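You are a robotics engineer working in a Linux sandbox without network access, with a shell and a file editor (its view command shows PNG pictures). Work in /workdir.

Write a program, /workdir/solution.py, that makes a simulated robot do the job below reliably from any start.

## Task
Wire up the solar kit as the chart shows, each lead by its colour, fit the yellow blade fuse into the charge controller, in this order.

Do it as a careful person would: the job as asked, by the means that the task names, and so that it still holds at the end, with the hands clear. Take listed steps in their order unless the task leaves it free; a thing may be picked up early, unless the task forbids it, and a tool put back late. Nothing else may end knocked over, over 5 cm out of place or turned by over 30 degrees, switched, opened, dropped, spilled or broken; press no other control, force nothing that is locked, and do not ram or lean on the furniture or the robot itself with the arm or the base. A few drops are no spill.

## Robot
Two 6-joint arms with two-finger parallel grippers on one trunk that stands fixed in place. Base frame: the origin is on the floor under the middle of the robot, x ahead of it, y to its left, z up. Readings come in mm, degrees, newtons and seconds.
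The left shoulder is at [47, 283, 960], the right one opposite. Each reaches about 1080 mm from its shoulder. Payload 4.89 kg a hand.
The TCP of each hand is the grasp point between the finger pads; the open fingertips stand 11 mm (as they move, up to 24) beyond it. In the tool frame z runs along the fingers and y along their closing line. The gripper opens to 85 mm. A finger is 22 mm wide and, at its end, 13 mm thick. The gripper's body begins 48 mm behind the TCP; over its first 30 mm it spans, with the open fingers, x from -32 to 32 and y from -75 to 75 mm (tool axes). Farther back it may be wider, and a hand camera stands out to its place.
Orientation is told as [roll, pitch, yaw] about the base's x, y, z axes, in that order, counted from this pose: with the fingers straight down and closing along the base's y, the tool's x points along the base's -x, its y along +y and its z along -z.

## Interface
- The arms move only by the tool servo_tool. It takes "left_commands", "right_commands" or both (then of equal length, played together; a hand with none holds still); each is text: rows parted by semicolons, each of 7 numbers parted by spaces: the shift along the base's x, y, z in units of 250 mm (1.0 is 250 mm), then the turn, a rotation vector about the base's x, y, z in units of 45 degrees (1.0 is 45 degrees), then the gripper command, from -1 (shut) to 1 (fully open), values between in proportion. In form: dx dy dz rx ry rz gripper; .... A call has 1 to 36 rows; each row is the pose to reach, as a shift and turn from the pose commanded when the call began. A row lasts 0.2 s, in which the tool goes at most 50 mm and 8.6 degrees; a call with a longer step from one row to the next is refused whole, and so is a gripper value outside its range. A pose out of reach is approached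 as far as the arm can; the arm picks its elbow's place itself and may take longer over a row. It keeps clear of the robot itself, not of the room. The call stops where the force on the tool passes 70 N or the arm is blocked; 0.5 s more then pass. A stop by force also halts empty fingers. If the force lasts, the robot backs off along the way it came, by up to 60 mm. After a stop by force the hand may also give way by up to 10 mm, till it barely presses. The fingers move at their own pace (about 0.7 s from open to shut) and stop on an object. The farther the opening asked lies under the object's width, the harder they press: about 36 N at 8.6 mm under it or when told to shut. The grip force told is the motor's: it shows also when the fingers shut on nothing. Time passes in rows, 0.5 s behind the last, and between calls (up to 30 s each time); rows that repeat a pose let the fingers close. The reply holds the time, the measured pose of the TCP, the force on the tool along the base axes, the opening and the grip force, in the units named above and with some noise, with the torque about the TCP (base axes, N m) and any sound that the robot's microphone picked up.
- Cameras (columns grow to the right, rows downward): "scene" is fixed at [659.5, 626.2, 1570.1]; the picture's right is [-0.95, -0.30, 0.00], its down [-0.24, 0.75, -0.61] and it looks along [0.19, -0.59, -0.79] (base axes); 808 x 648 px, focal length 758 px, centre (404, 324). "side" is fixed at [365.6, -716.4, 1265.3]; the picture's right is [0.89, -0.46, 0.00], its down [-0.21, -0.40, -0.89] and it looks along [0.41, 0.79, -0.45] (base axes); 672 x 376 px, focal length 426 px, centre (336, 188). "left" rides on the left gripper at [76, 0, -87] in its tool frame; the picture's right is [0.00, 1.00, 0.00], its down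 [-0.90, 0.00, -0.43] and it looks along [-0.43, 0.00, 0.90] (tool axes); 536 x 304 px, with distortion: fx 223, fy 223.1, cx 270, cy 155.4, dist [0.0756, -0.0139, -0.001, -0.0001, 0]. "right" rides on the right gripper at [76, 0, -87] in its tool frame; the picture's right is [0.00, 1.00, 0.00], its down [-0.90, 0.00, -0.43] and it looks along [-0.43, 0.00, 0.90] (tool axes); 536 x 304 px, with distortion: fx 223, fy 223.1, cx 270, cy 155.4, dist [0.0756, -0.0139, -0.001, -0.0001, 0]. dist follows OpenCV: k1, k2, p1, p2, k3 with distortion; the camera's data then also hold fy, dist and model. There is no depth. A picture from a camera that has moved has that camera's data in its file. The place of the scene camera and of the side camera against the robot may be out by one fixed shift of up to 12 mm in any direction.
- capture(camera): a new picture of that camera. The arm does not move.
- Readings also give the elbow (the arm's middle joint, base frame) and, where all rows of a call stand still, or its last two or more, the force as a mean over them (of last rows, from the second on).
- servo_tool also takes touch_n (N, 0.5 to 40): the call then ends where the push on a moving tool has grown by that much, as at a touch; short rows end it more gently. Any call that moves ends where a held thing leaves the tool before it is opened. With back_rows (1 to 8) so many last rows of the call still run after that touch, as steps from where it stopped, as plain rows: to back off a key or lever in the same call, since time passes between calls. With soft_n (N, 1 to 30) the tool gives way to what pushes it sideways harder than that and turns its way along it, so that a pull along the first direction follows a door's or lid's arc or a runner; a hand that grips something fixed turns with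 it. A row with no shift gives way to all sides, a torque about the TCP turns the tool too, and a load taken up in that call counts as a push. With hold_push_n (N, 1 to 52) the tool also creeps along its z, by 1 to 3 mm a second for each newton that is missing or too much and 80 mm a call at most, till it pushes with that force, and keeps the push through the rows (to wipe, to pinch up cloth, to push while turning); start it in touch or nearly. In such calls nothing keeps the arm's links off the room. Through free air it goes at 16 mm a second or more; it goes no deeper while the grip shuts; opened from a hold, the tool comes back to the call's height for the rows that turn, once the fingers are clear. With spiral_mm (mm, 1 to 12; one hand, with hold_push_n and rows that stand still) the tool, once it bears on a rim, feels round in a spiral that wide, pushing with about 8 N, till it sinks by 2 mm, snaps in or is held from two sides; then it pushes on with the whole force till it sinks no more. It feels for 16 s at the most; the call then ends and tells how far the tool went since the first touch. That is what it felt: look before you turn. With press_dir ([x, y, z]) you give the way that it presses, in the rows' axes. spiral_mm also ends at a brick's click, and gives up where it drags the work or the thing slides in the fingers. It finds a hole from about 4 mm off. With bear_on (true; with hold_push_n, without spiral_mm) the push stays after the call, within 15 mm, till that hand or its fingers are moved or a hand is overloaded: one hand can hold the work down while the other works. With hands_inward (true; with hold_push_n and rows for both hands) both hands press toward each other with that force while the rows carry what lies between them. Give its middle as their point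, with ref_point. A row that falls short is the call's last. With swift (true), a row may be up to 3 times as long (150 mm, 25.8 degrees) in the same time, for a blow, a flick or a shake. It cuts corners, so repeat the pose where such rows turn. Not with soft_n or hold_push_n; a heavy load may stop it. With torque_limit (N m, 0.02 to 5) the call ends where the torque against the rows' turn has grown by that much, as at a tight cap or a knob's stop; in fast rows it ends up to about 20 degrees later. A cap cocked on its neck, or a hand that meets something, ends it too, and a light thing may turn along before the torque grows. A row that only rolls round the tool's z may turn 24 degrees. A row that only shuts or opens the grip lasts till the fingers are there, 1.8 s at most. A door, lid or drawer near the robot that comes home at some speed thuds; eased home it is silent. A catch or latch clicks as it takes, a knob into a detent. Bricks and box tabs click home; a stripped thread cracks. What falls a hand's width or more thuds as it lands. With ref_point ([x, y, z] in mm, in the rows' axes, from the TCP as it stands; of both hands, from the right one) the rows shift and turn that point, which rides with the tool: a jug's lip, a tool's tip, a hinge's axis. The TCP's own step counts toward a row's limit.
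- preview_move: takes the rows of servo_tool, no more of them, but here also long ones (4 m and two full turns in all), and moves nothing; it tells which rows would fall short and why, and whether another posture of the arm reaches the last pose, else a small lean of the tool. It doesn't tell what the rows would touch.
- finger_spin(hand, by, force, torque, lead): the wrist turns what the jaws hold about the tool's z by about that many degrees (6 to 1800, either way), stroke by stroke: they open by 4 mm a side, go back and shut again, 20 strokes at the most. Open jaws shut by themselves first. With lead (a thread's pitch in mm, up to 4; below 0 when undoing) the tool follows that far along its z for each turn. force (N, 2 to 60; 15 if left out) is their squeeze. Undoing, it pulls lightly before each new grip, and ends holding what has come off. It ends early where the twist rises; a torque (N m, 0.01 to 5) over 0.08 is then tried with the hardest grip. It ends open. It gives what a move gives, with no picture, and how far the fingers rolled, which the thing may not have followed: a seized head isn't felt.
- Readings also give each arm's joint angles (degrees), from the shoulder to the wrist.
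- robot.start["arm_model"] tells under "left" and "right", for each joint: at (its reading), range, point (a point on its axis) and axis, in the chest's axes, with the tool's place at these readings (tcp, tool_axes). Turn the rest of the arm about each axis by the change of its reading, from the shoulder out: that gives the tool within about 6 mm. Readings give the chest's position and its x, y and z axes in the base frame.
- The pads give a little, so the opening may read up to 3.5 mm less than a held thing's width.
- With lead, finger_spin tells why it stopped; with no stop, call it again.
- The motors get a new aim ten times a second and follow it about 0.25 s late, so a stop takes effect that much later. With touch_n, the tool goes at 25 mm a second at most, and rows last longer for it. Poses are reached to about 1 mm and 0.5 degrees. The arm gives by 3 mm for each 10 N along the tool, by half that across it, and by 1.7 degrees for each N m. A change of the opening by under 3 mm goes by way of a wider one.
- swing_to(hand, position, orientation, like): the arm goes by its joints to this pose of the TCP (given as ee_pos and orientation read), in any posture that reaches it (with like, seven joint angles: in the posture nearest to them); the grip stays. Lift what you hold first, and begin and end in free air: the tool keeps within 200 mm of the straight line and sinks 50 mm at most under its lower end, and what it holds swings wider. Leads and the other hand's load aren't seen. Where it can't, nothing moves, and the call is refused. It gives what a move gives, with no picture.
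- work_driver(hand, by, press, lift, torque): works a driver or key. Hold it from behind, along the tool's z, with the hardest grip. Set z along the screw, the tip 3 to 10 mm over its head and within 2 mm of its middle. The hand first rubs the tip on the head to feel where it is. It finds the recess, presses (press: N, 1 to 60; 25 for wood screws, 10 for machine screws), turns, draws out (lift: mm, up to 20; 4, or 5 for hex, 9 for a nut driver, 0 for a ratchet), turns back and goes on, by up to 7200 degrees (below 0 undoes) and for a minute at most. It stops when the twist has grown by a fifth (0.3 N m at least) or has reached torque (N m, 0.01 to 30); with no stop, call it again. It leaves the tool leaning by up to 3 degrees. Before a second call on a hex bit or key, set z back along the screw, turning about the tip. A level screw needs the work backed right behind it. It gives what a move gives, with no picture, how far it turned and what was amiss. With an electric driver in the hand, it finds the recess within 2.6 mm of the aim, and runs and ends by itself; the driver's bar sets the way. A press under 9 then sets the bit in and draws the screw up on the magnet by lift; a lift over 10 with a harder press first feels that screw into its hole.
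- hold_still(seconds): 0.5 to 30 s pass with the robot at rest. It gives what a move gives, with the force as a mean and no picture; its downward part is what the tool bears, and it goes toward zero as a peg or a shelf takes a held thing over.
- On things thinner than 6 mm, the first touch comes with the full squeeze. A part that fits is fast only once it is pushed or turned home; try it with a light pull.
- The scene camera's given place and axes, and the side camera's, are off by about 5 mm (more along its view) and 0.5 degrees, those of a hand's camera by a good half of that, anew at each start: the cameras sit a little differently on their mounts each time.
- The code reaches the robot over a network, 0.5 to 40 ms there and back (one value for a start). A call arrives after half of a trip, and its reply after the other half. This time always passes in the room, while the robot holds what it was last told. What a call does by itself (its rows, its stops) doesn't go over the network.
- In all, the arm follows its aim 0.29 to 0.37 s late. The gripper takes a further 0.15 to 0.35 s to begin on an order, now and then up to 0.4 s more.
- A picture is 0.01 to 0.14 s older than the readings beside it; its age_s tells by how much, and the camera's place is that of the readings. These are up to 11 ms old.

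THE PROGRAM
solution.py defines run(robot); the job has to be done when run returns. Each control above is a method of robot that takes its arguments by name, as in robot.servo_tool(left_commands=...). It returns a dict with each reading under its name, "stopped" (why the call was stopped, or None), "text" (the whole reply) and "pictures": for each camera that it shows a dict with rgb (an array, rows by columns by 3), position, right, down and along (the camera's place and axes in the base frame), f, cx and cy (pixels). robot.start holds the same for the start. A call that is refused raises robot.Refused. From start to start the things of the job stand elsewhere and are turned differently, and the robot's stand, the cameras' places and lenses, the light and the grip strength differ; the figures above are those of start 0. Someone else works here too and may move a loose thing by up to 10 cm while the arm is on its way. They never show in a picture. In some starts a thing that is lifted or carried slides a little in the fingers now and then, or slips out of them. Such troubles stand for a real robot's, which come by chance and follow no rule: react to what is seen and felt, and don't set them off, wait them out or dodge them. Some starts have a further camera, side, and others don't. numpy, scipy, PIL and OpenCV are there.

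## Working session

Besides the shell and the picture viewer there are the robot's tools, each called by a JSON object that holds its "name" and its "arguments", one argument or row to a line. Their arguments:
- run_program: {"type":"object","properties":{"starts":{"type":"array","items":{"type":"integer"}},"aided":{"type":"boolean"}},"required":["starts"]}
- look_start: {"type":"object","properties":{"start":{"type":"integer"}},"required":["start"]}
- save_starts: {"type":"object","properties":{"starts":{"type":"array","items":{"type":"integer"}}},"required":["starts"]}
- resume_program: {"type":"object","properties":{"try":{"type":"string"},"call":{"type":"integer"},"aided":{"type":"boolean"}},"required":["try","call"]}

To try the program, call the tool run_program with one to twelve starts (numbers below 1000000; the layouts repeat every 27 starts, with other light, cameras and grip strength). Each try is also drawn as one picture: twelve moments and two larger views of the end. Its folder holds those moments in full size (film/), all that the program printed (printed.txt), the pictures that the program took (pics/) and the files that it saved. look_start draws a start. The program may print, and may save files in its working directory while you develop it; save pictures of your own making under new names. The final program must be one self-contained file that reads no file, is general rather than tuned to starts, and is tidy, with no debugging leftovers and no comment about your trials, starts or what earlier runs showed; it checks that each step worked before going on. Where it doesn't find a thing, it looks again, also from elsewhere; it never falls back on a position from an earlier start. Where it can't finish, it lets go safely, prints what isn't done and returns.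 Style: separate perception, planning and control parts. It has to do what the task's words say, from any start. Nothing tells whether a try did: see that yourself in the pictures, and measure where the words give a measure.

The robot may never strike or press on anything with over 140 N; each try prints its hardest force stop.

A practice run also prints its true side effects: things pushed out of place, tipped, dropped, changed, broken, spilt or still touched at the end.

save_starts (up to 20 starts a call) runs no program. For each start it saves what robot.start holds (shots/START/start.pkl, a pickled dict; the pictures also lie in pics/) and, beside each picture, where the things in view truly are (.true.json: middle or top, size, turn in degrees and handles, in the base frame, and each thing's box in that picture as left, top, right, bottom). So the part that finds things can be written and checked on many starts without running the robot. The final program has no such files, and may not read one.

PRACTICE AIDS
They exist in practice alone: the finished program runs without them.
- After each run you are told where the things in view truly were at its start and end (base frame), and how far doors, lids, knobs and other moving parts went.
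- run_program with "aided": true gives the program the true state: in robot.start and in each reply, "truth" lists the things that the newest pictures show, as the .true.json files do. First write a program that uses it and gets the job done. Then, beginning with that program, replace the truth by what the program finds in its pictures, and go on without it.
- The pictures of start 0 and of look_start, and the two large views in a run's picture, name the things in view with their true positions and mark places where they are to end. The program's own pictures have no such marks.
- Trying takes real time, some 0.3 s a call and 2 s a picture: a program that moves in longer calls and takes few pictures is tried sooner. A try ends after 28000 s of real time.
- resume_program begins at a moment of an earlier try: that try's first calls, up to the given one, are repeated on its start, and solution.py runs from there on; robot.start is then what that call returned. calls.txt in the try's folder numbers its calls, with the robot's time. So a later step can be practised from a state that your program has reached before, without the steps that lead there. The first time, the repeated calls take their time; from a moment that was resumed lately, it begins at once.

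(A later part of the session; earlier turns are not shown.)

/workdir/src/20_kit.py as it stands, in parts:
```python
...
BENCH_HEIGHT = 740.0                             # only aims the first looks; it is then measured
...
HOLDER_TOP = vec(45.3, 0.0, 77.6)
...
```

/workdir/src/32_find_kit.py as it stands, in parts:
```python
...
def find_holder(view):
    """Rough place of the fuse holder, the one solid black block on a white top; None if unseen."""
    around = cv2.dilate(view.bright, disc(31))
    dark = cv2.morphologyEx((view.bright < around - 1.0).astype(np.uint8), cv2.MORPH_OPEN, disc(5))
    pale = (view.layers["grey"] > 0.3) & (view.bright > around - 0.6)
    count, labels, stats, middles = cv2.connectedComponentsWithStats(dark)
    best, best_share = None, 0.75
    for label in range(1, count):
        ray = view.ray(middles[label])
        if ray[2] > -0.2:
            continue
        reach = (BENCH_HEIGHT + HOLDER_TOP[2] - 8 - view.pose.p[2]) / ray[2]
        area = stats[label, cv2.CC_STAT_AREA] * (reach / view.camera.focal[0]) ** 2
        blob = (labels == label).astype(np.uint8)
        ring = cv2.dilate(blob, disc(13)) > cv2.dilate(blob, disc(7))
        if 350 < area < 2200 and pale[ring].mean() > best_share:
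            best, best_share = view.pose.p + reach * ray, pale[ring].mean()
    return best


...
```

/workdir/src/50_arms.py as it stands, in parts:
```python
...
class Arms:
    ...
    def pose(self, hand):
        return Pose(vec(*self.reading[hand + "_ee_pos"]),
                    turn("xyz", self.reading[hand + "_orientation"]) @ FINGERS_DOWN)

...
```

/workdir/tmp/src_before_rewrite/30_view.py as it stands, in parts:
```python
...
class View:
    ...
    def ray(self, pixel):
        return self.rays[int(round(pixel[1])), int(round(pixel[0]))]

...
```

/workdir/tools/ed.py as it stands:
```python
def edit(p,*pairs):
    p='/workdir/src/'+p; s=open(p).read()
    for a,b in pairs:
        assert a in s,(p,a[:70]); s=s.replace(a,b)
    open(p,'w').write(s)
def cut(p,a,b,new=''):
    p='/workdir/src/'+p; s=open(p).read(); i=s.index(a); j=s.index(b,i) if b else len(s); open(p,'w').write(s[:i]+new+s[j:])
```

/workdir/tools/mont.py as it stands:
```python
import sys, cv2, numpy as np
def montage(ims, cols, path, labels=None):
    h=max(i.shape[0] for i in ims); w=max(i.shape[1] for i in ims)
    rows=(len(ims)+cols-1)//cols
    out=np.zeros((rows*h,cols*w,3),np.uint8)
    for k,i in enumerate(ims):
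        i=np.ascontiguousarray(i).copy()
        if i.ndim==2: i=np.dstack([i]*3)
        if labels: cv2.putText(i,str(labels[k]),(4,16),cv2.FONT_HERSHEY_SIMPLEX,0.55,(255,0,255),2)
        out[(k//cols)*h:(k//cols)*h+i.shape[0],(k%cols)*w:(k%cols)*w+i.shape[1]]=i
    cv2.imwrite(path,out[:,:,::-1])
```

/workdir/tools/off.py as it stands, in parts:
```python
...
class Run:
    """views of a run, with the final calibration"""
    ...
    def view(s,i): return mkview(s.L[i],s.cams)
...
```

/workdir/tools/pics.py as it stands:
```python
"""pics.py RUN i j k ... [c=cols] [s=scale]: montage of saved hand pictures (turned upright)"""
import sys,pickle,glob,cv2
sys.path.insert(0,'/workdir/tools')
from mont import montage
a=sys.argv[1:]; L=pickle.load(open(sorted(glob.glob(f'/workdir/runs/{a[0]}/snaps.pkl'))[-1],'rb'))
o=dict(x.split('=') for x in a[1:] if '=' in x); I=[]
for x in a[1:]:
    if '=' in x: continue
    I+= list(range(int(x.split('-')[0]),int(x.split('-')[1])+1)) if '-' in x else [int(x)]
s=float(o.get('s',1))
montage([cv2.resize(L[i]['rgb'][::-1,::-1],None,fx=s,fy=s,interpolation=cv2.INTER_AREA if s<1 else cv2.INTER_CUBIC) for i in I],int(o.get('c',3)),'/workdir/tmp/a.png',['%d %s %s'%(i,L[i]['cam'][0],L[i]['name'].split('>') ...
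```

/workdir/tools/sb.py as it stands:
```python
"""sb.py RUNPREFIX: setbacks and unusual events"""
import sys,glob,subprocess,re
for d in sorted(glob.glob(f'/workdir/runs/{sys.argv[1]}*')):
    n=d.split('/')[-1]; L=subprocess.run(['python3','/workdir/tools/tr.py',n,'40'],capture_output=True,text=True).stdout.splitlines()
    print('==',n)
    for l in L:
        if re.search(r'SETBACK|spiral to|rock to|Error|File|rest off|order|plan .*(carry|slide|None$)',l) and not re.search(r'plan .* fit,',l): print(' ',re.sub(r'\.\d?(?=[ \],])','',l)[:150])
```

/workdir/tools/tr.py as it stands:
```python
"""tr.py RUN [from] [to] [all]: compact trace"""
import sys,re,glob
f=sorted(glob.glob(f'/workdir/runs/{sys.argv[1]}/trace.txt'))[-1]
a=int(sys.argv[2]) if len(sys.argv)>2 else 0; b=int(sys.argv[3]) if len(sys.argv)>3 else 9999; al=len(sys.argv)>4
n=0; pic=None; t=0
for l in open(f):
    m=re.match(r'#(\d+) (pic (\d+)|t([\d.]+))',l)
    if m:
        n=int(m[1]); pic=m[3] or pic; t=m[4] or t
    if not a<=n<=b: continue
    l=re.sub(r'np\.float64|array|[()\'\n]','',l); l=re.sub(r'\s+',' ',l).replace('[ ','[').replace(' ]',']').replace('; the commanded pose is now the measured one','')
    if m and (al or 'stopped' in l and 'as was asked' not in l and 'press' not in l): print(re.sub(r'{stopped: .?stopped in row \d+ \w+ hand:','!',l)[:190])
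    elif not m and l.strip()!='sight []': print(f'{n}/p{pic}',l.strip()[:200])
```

View /workdir/tmp/a.png

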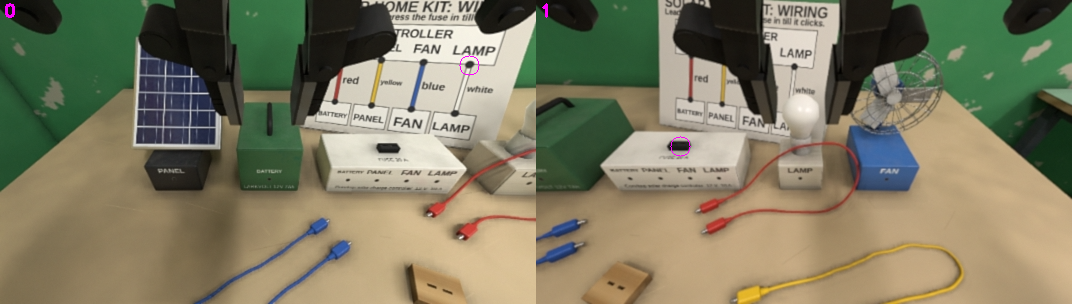

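```bash
cd /workdir && cat > tmp/e.py <<'E'
exec(open('tools/ed.py').read())
edit('32_find_kit.py',('''        if ray[2] > -0.2:
            continue
        reach = (BENCH_HEIGHT + HOLDER_TOP[2] - 8 - view.pose.p[2]) / ray[2]
''','''        reach = (BENCH_HEIGHT + HOLDER_TOP[2] - 8 - view.pose.p[2]) / min(ray[2], -0.01)
        if reach > 600:
            continue
'''))
E
python3 tmp/e.py; cat > tmp/t.py <<'E'
exec(open('tools/off.py').read())
for d in sorted(glob.glob('runs/009_s*')+glob.glob('runs/01[23]_s*')):
    r=Run(d[5:]); o=[]
    for i in (0,1):
        v=r.view(i); h=find_holder(v); o.append(None if h is None else (h.round(),round(np.linalg.norm(h-v.pose.p))))
    print(d[5:],o)
E
python3 tmp/t.py | sed 's/array//g' | head -30; python3 tools/sb.py 013 | cut -c1-150 | grep -v "rest off by [0-9] " | head -120
```

```text
009_start11 [(([928.,  47., 810.]), 454), (([928.,  52., 810.]), 500)]
009_start13 [(([928.,  99., 810.]), 440), (([929., 107., 810.]), 539)]
009_start15 [(([926.,  -2., 810.]), 475), (([928.,   1., 810.]), 474)]
009_start9 [(([929.,  98., 810.]), 437), (([928., 103., 810.]), 529)]
012_start0 [(([929.,  46., 810.]), 455), (([927.,  52., 810.]), 496)]
012_start12 [(([931.,  -4., 810.]), 472), (([928.,   2., 810.]), 474)]
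012_start16 [(([929.,  -3., 810.]), 470), (([926.,   1., 810.]), 476)]
012_start17 [(([927.,  -2., 810.]), 475), (([928.,   0., 810.]), 472)]
012_start2 [(([929., -53., 810.]), 503), (([928., -48., 810.]), 453)]
012_start20 [(([927.,  -4., 810.]), 474), (([927.,  -1., 810.]), 473)]
012_start25 [(([928.,  -4., 810.]), 473), (([928.,   1., 810.]), 476)]
012_start8 [(([933.,  -2., 810.]), 478), (([924.,   0., 810.]), 469)]
013_start54 [(([928.,  46., 810.]), 456), (([927.,  51., 810.]), 501)]
013_start57 [(([931., -54., 810.]), 501), (([929., -47., 810.]), 457)]
013_start58 [(([928., -53., 810.]), 503), (([926., -49., 810.]), 450)]
013_start62 [(([928.,  -4., 810.]), 476), (([926.,   3., 810.]), 474)]
013_start70 [(([924.,  -1., 810.]), 472), (([926.,   0., 810.]), 473)]
013_start71 [(([926.,  -3., 810.]), 471), (([929.,   0., 810.]), 473)]
013_start73 [(([929., 198., 810.]), 422), (([928., 203., 810.]), 595)]
013_start75 [(([ 928., -102.,  810.]), 530), (([927., -98., 810.]), 439)]
== 013_start54
  51/p23 plan yellow fuse [944 -102 744] None
  58/p24 plan yellow fuse [838 -98 744] carry, fuse, 23, right, 90, 0, 25, 0, -1, 12, 5, [909, 107, 810], -40
  73/p26 order [fan, panel, battery, lamp]
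  75/p27 plan blue plug [812 153 746] carry, plug, 13, left, 0, 0, 15, 0, 0, 14, 1, [804, 153 , 746], 0
  150/p39 SETBACK a hand was stopped on its way: stopped in row 13 right hand: the force on the tool changed by as much as was asked; the commanded po
  151/p39 SETBACK in recovery a hand was stopped on its way: stopped in row 3 right hand: the force on the tool changed by as much as was asked; the c
  174/p43 plan white plug [646 154 746] carry, plug, 13, left, 0, 0, 15, 0, 0, 14, 1, [629, -20, 746], -69
  189/p45 plan white plug [701 174 746] carry, plug, 19, left, 270, 0, 25, 0, -1, 12, 7, [679, -50, 746], -70
  207/p48 plan red plug [797 -140 746] carry, plug, 19, right, 270, 0, 25, 0, -1, 12, 7, [804, -40, 746], 25
  242/p54 plan red plug [859 43 746] None
  242/p54 SETBACK the red plug is out of the hands reach
  280/p61 rest off by 34 -15
  295/p68 plan red plug [868 46 746] None
  295/p68 SETBACK the red plug is out of the hands reach
  297/p69 rest off by 34 -15
  312/p76 plan red plug [869 46 746] None
  312/p76 SETBACK the red plug is out of the hands reach
  314/p77 rest off by 34 -15
== 013_start57
  49/p22 plan yellow fuse [614 -21 744] carry, fuse, 13, right, 0, 0, 15, 0, 0, 14, 1, [909, 7, 810], 40
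  63/p24 order [panel, fan, battery, lamp]
  135/p37 plan white plug [635 54 746] carry, plug, 13, left, 0, 0, 15, 0, 0, 14, 1, [629, -121 , 746], -135
  150/p39 plan white plug [682 2 746] carry, plug, 20, right, 270, 0, 25, 0, -1, 12, 7, [679, -122, 746], -156
  217/p50 rock to -12 [-25 3 15] snap
== 013_start58
  49/p22 plan yellow fuse [811 -131 744] carry, fuse, 18, right, 0, 0, 15, 0, 8, 14, 1, [909, 8 , 810], 40
  51/p23 SETBACK the yellow fuse is no longer where it was
  53/p24 plan yellow fuse [811 -131 744] carry, fuse, 17, right, 0, 0, 15, 0, 8, 14, 1, [909, 8 , 810], 40
  55/p25 SETBACK the yellow fuse is no longer where it was
  57/p26 plan yellow fuse [811 -131 744] carry, fuse, 17, right, 0, 0, 15, 0, 8, 14, 1, [909, 8 , 810], 40
  59/p27 SETBACK the yellow fuse is no longer where it was
  61/p28 plan yellow fuse [811 -131 744] carry, fuse, 17, right, 0, 0, 15, 0, 8, 14, 1, [909, 8 , 810], 40
  63/p29 SETBACK the yellow fuse is no longer where it was
  65/p30 plan yellow fuse [811 -131 744] carry, fuse, 17, right, 0, 0, 15, 0, 8, 14, 1, [909, 8 , 810], 40
  67/p31 SETBACK the yellow fuse is no longer where it was
  69/p32 plan yellow fuse [811 -131 744] carry, fuse, 17, right, 0, 0, 15, 0, 8, 14, 1, [909, 8 , 810], 40
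  71/p33 SETBACK the yellow fuse is no longer where it was
  73/p34 plan yellow fuse [811 -131 744] carry, fuse, 17, right, 0, 0, 15, 0, 8, 14, 1, [909, 8 , 810], 40
  75/p35 SETBACK the yellow fuse is no longer where it was
  77/p36 plan yellow fuse [811 -131 744] carry, fuse, 17, right, 0, 0, 15, 0, 8, 14, 1, [909, 8 , 810], 40
  79/p37 SETBACK the yellow fuse is no longer where it was
  79/p37 order [fan, panel, battery, lamp]
  151/p50 plan white plug [732 89 746] carry, plug, 19, left, 90, 0, 25, 0, -1, 12, 7, [629, -110, 746], -100
  165/p52 plan white plug [807 109 746] carry, plug, 13, left, 0, 0, 15, 0, 0, 14, 1, [629, -115, 746], -45
  206/p59 SETBACK the fingers met something above the red plug
  239/p65 rock to -12 [-31 0 17] snap
  267/p73 rock to -12 [-37 1 16] None
  268/p73 rock to -24 [-40 2 8] None
  269/p73 rock to 12 [-25 2 29] None
  270/p73 rock to 0 [-31 2 23] None
  277/p75 spiral to [-2 1 4] None
  278/p75 rock to -12 [-33 1 23] None
  279/p75 rock to -24 [-35 1 15] None
  280/p75 rock to 6 [-25 1 32] None
  281/p75 rock to 0 [-28 1 29] None
  284/p76 SETBACK the white plug would not go into its socket
  310/p81 rest off by 34 16
  327/p89 plan yellow fuse [811 -131 744] carry, fuse, 32, right, 90, 0, 38, 0, -1, 12, 5, [909, 8 , 810], -40
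  335/p90 SETBACK the fingers shut to 21 mm on the yellow fuse
  339/p92 plan yellow fuse [812 -131 744] carry, fuse, 44, right, 90, 0, 15, 0, -4, 12, 4, [909, 8 , 810], -40
== 013_start62
== 013_start70
  48/p22 plan yellow fuse [894 -150 744] None
  55/p23 plan yellow fuse [826 -150 744] carry, fuse, 13, right, 0, 0, 15, 0, 0, 14, 1, [909 , -58, 809], 40
  70/p25 order [fan, panel, battery, lamp]
  90/p30 plan blue plug [864 -27 746] slide, lead, 25, left, 0, 0, 15, 0, 0, 14, 0, [786, 16, 741], -38
  186/p46 spiral to [2 -0 -1] snap
  209/p51 plan white plug [819 -44 746] slide, lead, 24, right, 0, 0, 0, 0, 0, 14, 0, [731, -30, 741], 11
== 013_start71
  48/p22 plan yellow fuse [827 -37 744] carry, fuse, 19, right, 270, 0, 25, 0, -1, 12, 5, [909, -58, 810], 40
  61/p24 order [fan, panel, battery, lamp]
  84/p29 plan blue plug [868 3 746] slide, lead, 33, left, 0, -20, 30, 0, 0, 14, 0, [763 , 102, 741], -24
  92/p29 SETBACK the fingers shut to 0 mm on the blue lead
  96/p31 plan blue plug [868 -0 746] slide, lead, 33, left, 180, -20, -30, 0, 0, 14, 0, [764, 100, 741], -25
  104/p31 SETBACK the fingers shut to 0 mm on the blue lead
  108/p33 plan blue plug [867 -4 746] slide, lead, 44, left, 0, 0, -15, 0, 0, 14, 0, [732 , 99, 741], 18
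  119/p34 plan blue plug [838 75 746] carry, plug, 18, left, 0, 0, 0, 0, 12, 14, 1, [779, -74, 746], 0
  149/p38 spiral to [-0 -0 5] None
  150/p38 rock to -12 [-31 -0 20] None
  151/p38 rock to -24 [-31 -0 12] snap
  162/p40 SETBACK the fingers met something above the yellow plug
  164/p41 plan yellow plug [645 19 746] carry, plug, 20, left, 180, 0, 15, 10, 0, 14, 1, [655, 69, 746], -1
  243/p63 SETBACK no white plug was found
  306/p82 SETBACK no white plug was found
  345/p100 SETBACK no white plug was found
  384/p118 SETBACK no white plug was found
== 013_start73
  44/p21 plan yellow fuse [864 320 744] carry, fuse, 20, left, 90, 0, 25, 0, -1, 12, 5, [909, 257, 810], -40
  52/p22 SETBACK the fingers shut to 21 mm on the yellow fuse
  54/p23 plan yellow fuse [864 319 744] carry, fuse, 35, left, 90, 0, 25, 0, -4, 12, 4, [909, 257, 810], -40
  69/p25 order [fan, panel, battery, lamp]
  129/p36 SETBACK the fingers met something above the yellow plug
  131/p37 plan yellow plug [729 87 746] carry, plug, 19, right, 180, 0, 30, 0, 0, 14, 1, [654, 162, 746], -38
  148/p39 plan yellow plug [671 129 746] carry, plug, 17, left, 0, 0, 15, 0, 12, 14, 1, [629, 179, 746], 0
  180/p44 plan white plug [632 340 746] carry, plug, 13, left, 0, 0, 15, 0, 0, 14, 1, [678, 89, 746], -97
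  195/p46 plan white plug [719 330 746] carry, plug, 22, left, 90, 0, 25, 0, -1, 12, 7, [654, 130, 746], -81
  203/p47 SETBACK the fingers shut to 0 mm on the white plug
  205/p48 plan white plug [737 343 746] carry, plug, 14, left, 0, 0, 15, 0, 0, 14, 1, [653, 43, 746], -95
  296/p66 rest off by 48 -3
  296/p66 plan fuse rest [735 147 747] slide, rest, 0, left, 180, 0, 10, 0, 0, 14, 6, [706, 185, 747], 176
  316/p72 SETBACK not seated controller, fan
  322/p75 plan blue plug [714 234 746] carry, plug, 23, left, 270, 0, 25, 0, -1, 12, 7, [704 , 109, 746], 0
== 013_start75
  49/p22 plan yellow fuse [810 -46 744] carry, fuse, 17, right, 0, 0, 0, 0, -8, 14, 1, [910 , -158, 810], 40
  64/p24 order [fan, panel, battery, lamp]
  138/p37 plan white plug [657 64 746] carry, plug, 16, left, 0, 0, 15, 0, 0, 14, 1, [630, -185, 746], -86
  153/p39 plan white plug [721 71 746] carry, plug, 13, left, 0, 0, 15, 0, 0, 14, 1, [630, -178, 746], -39
  161/p40 SETBACK a hand was stopped on its way: stopped in row 6 left hand: the force on the tool changed by as much as was asked; the commanded pose
  230/p52 SETBACK a hand was stopped on its way: stopped in row 9 left hand: the force on the tool changed by as much as was asked; the commanded pose
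  231/p52 SETBACK in recovery a hand was stopped on its way: stopped in row 2 left hand: the force on the tool changed by as much as was asked; the co
  243/p55 SETBACK the fingers met something above the white plug
  245/p56 plan white plug [786 -29 746] carry, plug, 21, right, 180, 0, 0, 0, -12, 14, 1, [804, -4 , 746], 0
  262/p58 plan white plug [784 1 746] carry, plug, 40, right, 270, 0, 15, 0, -7, 12, 7, [780 , -123, 746], -17
  287/p61 SETBACK the fingers shut to 20 mm on the white plug
  289/p62 plan white plug [794 -123 746] carry, plug, 19, right, 270, 0, 25, 0, -1, 12, 7, [805, -223, 746], 0
  311/p65 SETBACK the fingers shut to 19 mm on the white plug
  331/p70 rest off by 93 30
  331/p70 plan fuse rest [736 -12 747] slide, rest, 3, right, 0, 0, 10, 0, 14, 14, 6, [700, -98 , 747], 11
  344/p73 rest off by 36 11
```

```bash
cd /workdir && python3 tools/tr.py 013_start71 150 215 | grep -E "plan|sight" | cut -c1-170; python3 tools/pics.py 013_start71 28 34 36 39 44 45 46 47 c=2
```

```text
155/p39 sight [yellow plug, [647.9, 18.7, 746.8], 68, 0.89, 1.24, yellow plug, [688.7, 2.2, 746.8], 69, 0.83, 0.98]
155/p39 plan yellow plug [647.9 18.7 746.8] fit, plug, 8, left, 0, 0, 25, 0, -2, 14, 4.6, None
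164/p41 sight [yellow plug, [645.7, 19.4, 746.8], 67, 0.87, 1.19, yellow plug, [689.3, 2. , 746.8], 68, 0.8, 0.96]
164/p41 plan yellow plug [645.7 19.4 746.8] carry, plug, 20, left, 180, 0, 15, 10, 0, 14, 1.5, [655.1, 69.3, 746.8], -1
179/p43 sight [yellow plug, [675.8, 77.7, 746.8], 38, 0.9, 1.29, yellow plug, [689.7, 2.2, 746.8], 72, 0.79, 0.92]
179/p43 plan yellow plug [675.8 77.7 746.8] fit, plug, 0, left, 0, 0, 25, 0, -2, 14, 1.5, None
200/p48 sight [yellow plug, [762.4, 41.8, 746.8], -47, 0.88, 1.09]
200/p48 plan yellow plug [762.4 41.8 746.8] fit, plug, 0, left, 0, 0, 25, 0, -2, 14, 1.5, None
```

View /workdir/tmp/a.png

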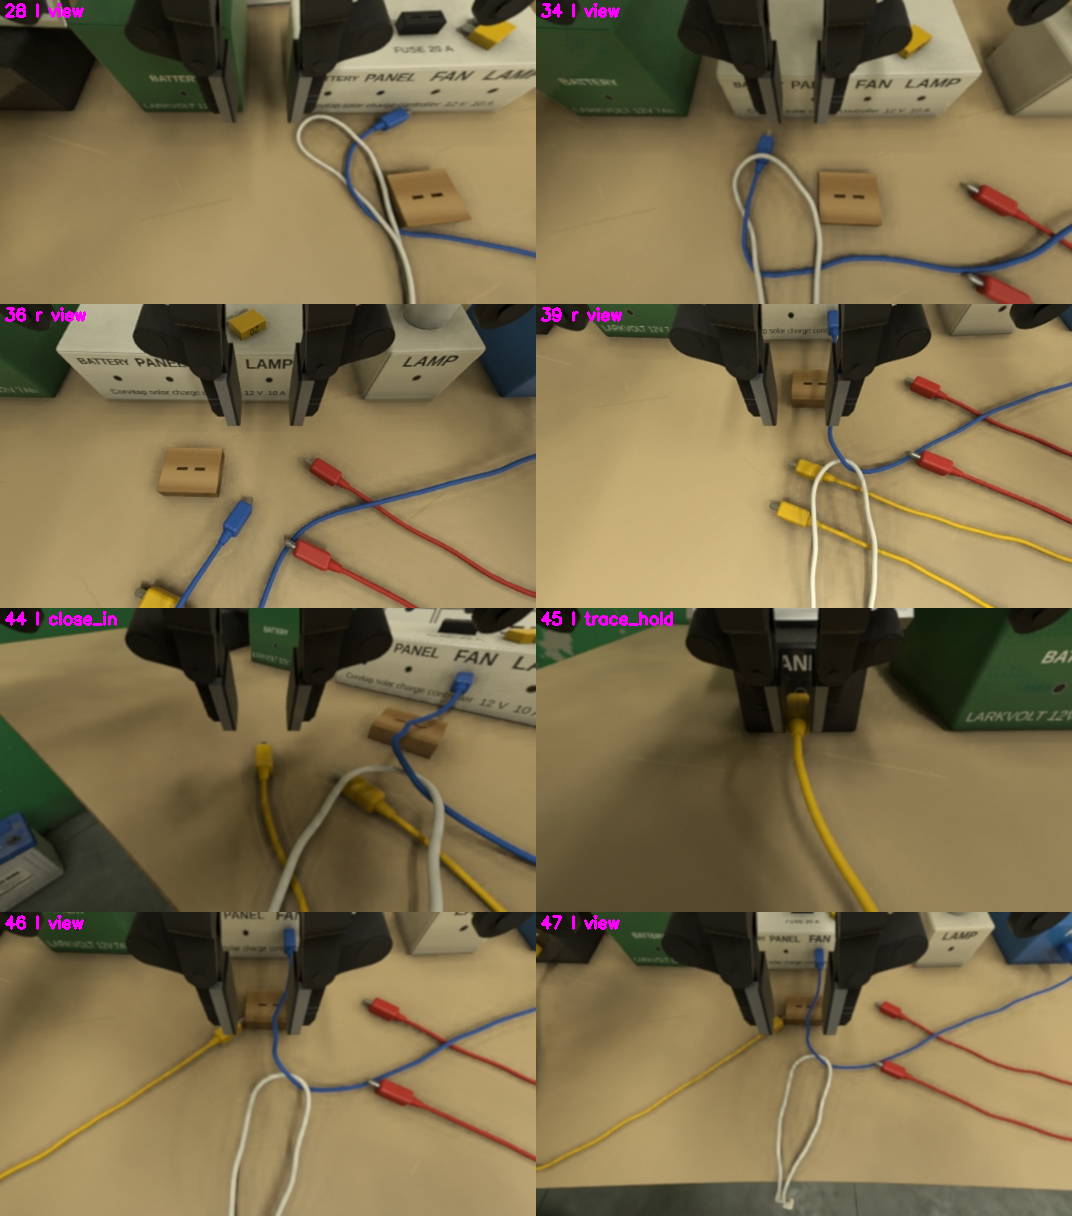

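```bash
cd /workdir && cat tmp/crossings_code.py; python3 tools/pics.py 013_start54 39 47 48 50 51 54 c=2; python3 tools/tr.py 013_start54 140 245 | grep -E "plan|SETB" | cut -c1-150
```

```text
def line_kernel(length, angle):
    reach = int(length / 2)
    kernel = np.zeros((2 * reach + 1,) * 2, np.uint8)
    end = np.round(reach * heading_vector(angle)[:2]).astype(int)
    return cv2.line(kernel, reach - end, reach + end, 1)


def crossings(view, kit, centre):
    """For pairs (upper colour, lower colour), the area in which the upper lead interrupts the lower one."""
    sheet = Sheet(vec(*centre[:2], kit.table + 4), kit.frame.R[:, 0], kit.frame.R[:, 1], (400, 560), 1.0)
    masks = lead_masks(view, kit, sheet)
    areas = {}
    for lower in COLOURS:
        bridged = np.zeros_like(masks[lower])
        for angle in range(0, 180, 10):
            along = cv2.morphologyEx(masks[lower], cv2.MORPH_OPEN, line_kernel(9, angle))
            bridged |= cv2.morphologyEx(along, cv2.MORPH_CLOSE, line_kernel(25, angle))
        gaps = bridged * (1 - cv2.dilate(masks[lower], disc(3)))
        areas.update({(upper, lower): int((gaps * masks[upper]).sum()) for upper in COLOURS if upper != lower})
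    return areas


142/p38 plan yellow plug [693.7 -84.5 746.9] fit, plug, 9, right, 0, 0, 25, 0, -2, 14, 4.6, None
150/p39 SETBACK a hand was stopped on its way: stopped in row 13 right hand: the force on the tool changed by as much as was asked; the commanded pose
151/p39 SETBACK in recovery a hand was stopped on its way: stopped in row 3 right hand: the force on the tool changed by as much as was asked; the com
155/p40 plan yellow plug [771.8 -24.3 746.9] fit, plug, 0, right, 0, 0, 25, 0, -2, 14, 1.5, None
174/p43 plan white plug [646.5 154.4 746.9] carry, plug, 13, left, 0, 0, 15, 0, 0, 14, 1.5, [629.2, -20.6, 746.9], -69
189/p45 plan white plug [701.2 174.4 746.9] carry, plug, 19, left, 270, 0, 25, 0, -1, 12, 7.6, [679.1, -50.5, 746.9], -70
207/p48 plan red plug [797.5 -140.2 746.9] carry, plug, 19, right, 270, 0, 25, 0, -1, 12, 7.6, [804.1, -40.2, 746.9], 25
222/p50 plan red plug [817.8 -38.8 746.9] fit, plug, 8, left, 0, 0, 25, -10, -2, 14, 1.5, None
242/p54 plan red plug [859.1 43. 746.9] None
242/p54 SETBACK the red plug is out of the hands reach
245/p55 plan white plug [630.2 -21. 746.9] fit, plug, 0, right, 0, 0, 25, 0, -2, 14, 1.5, None
```

View /workdir/tmp/a.png

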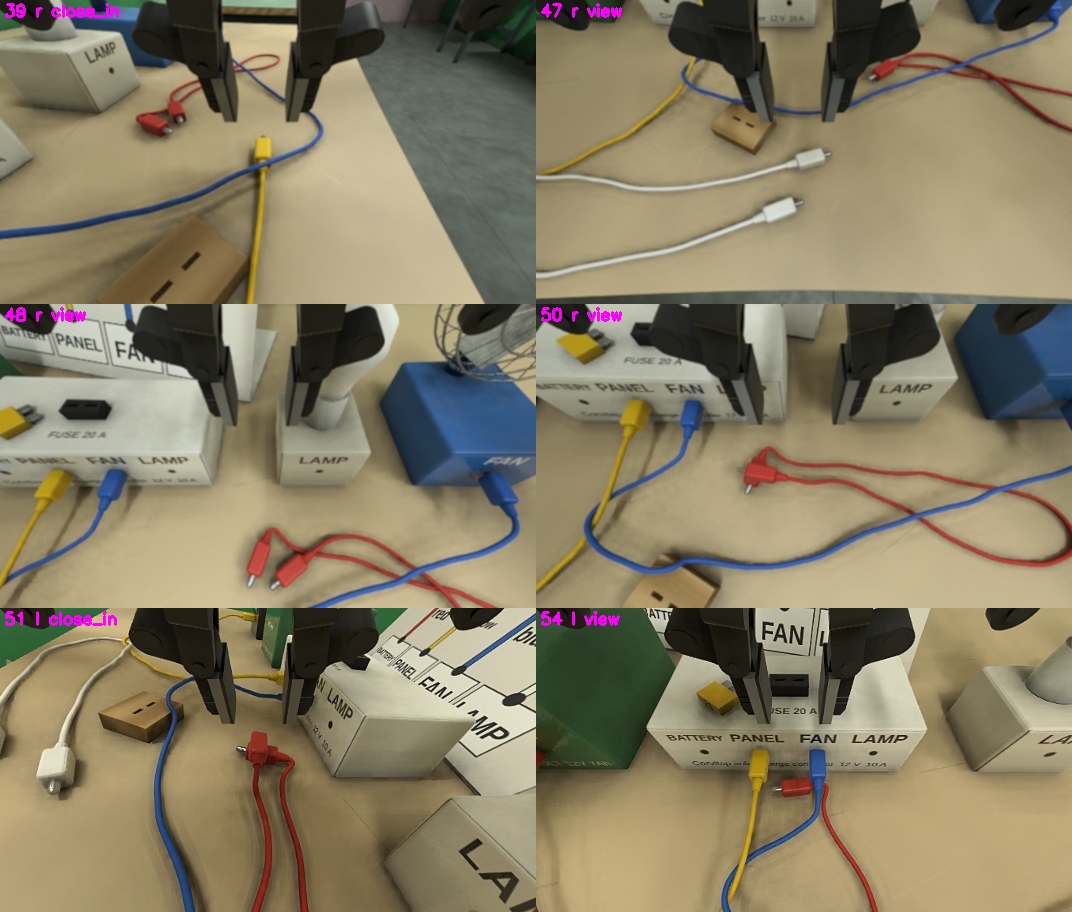

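```bash
cd /workdir && python3 tools/tr.py 013_start75 130 245 | grep -E "plan|SETB|push" | cut -c1-130; python3 tools/pics.py 013_start75 39 40 41 51 52 53 c=2
```

```text
134/p36 push to [-0.1 -0.1 -0.3] snap
138/p37 plan white plug [657.2 64.6 746.8] carry, plug, 16, left, 0, 0, 15, 0, 0, 14, 1.5, [630.1, -185.5, 746.8], -86
153/p39 plan white plug [721.1 71.3 746.8] carry, plug, 13, left, 0, 0, 15, 0, 0, 14, 1.5, [630.1, -178.9, 746.8], -39
161/p40 SETBACK a hand was stopped on its way: stopped in row 6 left hand: the force on the tool changed by as much as was asked; 
172/p42 plan red plug [835.9 -145.6 746.8] fit, plug, 7, right, 0, 0, 25, 0, -2, 14, 4.6, None
184/p44 push to [0. -0.1 -0.3] snap
188/p45 plan red plug [797.4 -27.6 746.8] fit, plug, 11, right, 0, 0, 15, 0, -2, 7, 1.5, None
202/p47 push to [-6.6 0. -0.1] snap
206/p48 plan white plug [626.7 -185.9 746.8] fit, plug, 4, right, 0, 12, 25, 0, -2, 14, 1.5, None
218/p50 push to [5.6 0.3 -0.6] snap
222/p51 plan white plug [701.2 26.5 746.8] fit, plug, 9, left, 0, 0, 25, 0, 2, 7, 1.5, None
230/p52 SETBACK a hand was stopped on its way: stopped in row 9 left hand: the force on the tool changed by as much as was asked; 
231/p52 SETBACK in recovery a hand was stopped on its way: stopped in row 2 left hand: the force on the tool changed by as much as
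237/p54 plan white plug [786.9 -29.3 746.8] fit, plug, 11, right, 0, -12, 25, 10, -2, 14, 1.5, None
243/p55 SETBACK the fingers met something above the white plug
245/p56 plan white plug [786.1 -29.1 746.8] carry, plug, 21, right, 180, 0, 0, 0, -12, 14, 1.5, [804.8, -4. , 746.8], 0
```

```bash
cd /workdir && ls && wc -l src/*
```

```text
exp
pics
runs
shots
solution.py
src
start0
tmp
tools
    19 src/00_head.py
   101 src/10_geometry.py
   131 src/20_kit.py
   177 src/30_view.py
   201 src/32_find_kit.py
   208 src/34_find_things.py
    95 src/36_close_up.py
   157 src/40_space.py
   132 src/42_grasps.py
   195 src/44_plans.py
   139 src/50_arms.py
   165 src/52_skills.py
   387 src/60_job.py
  2107 total
```

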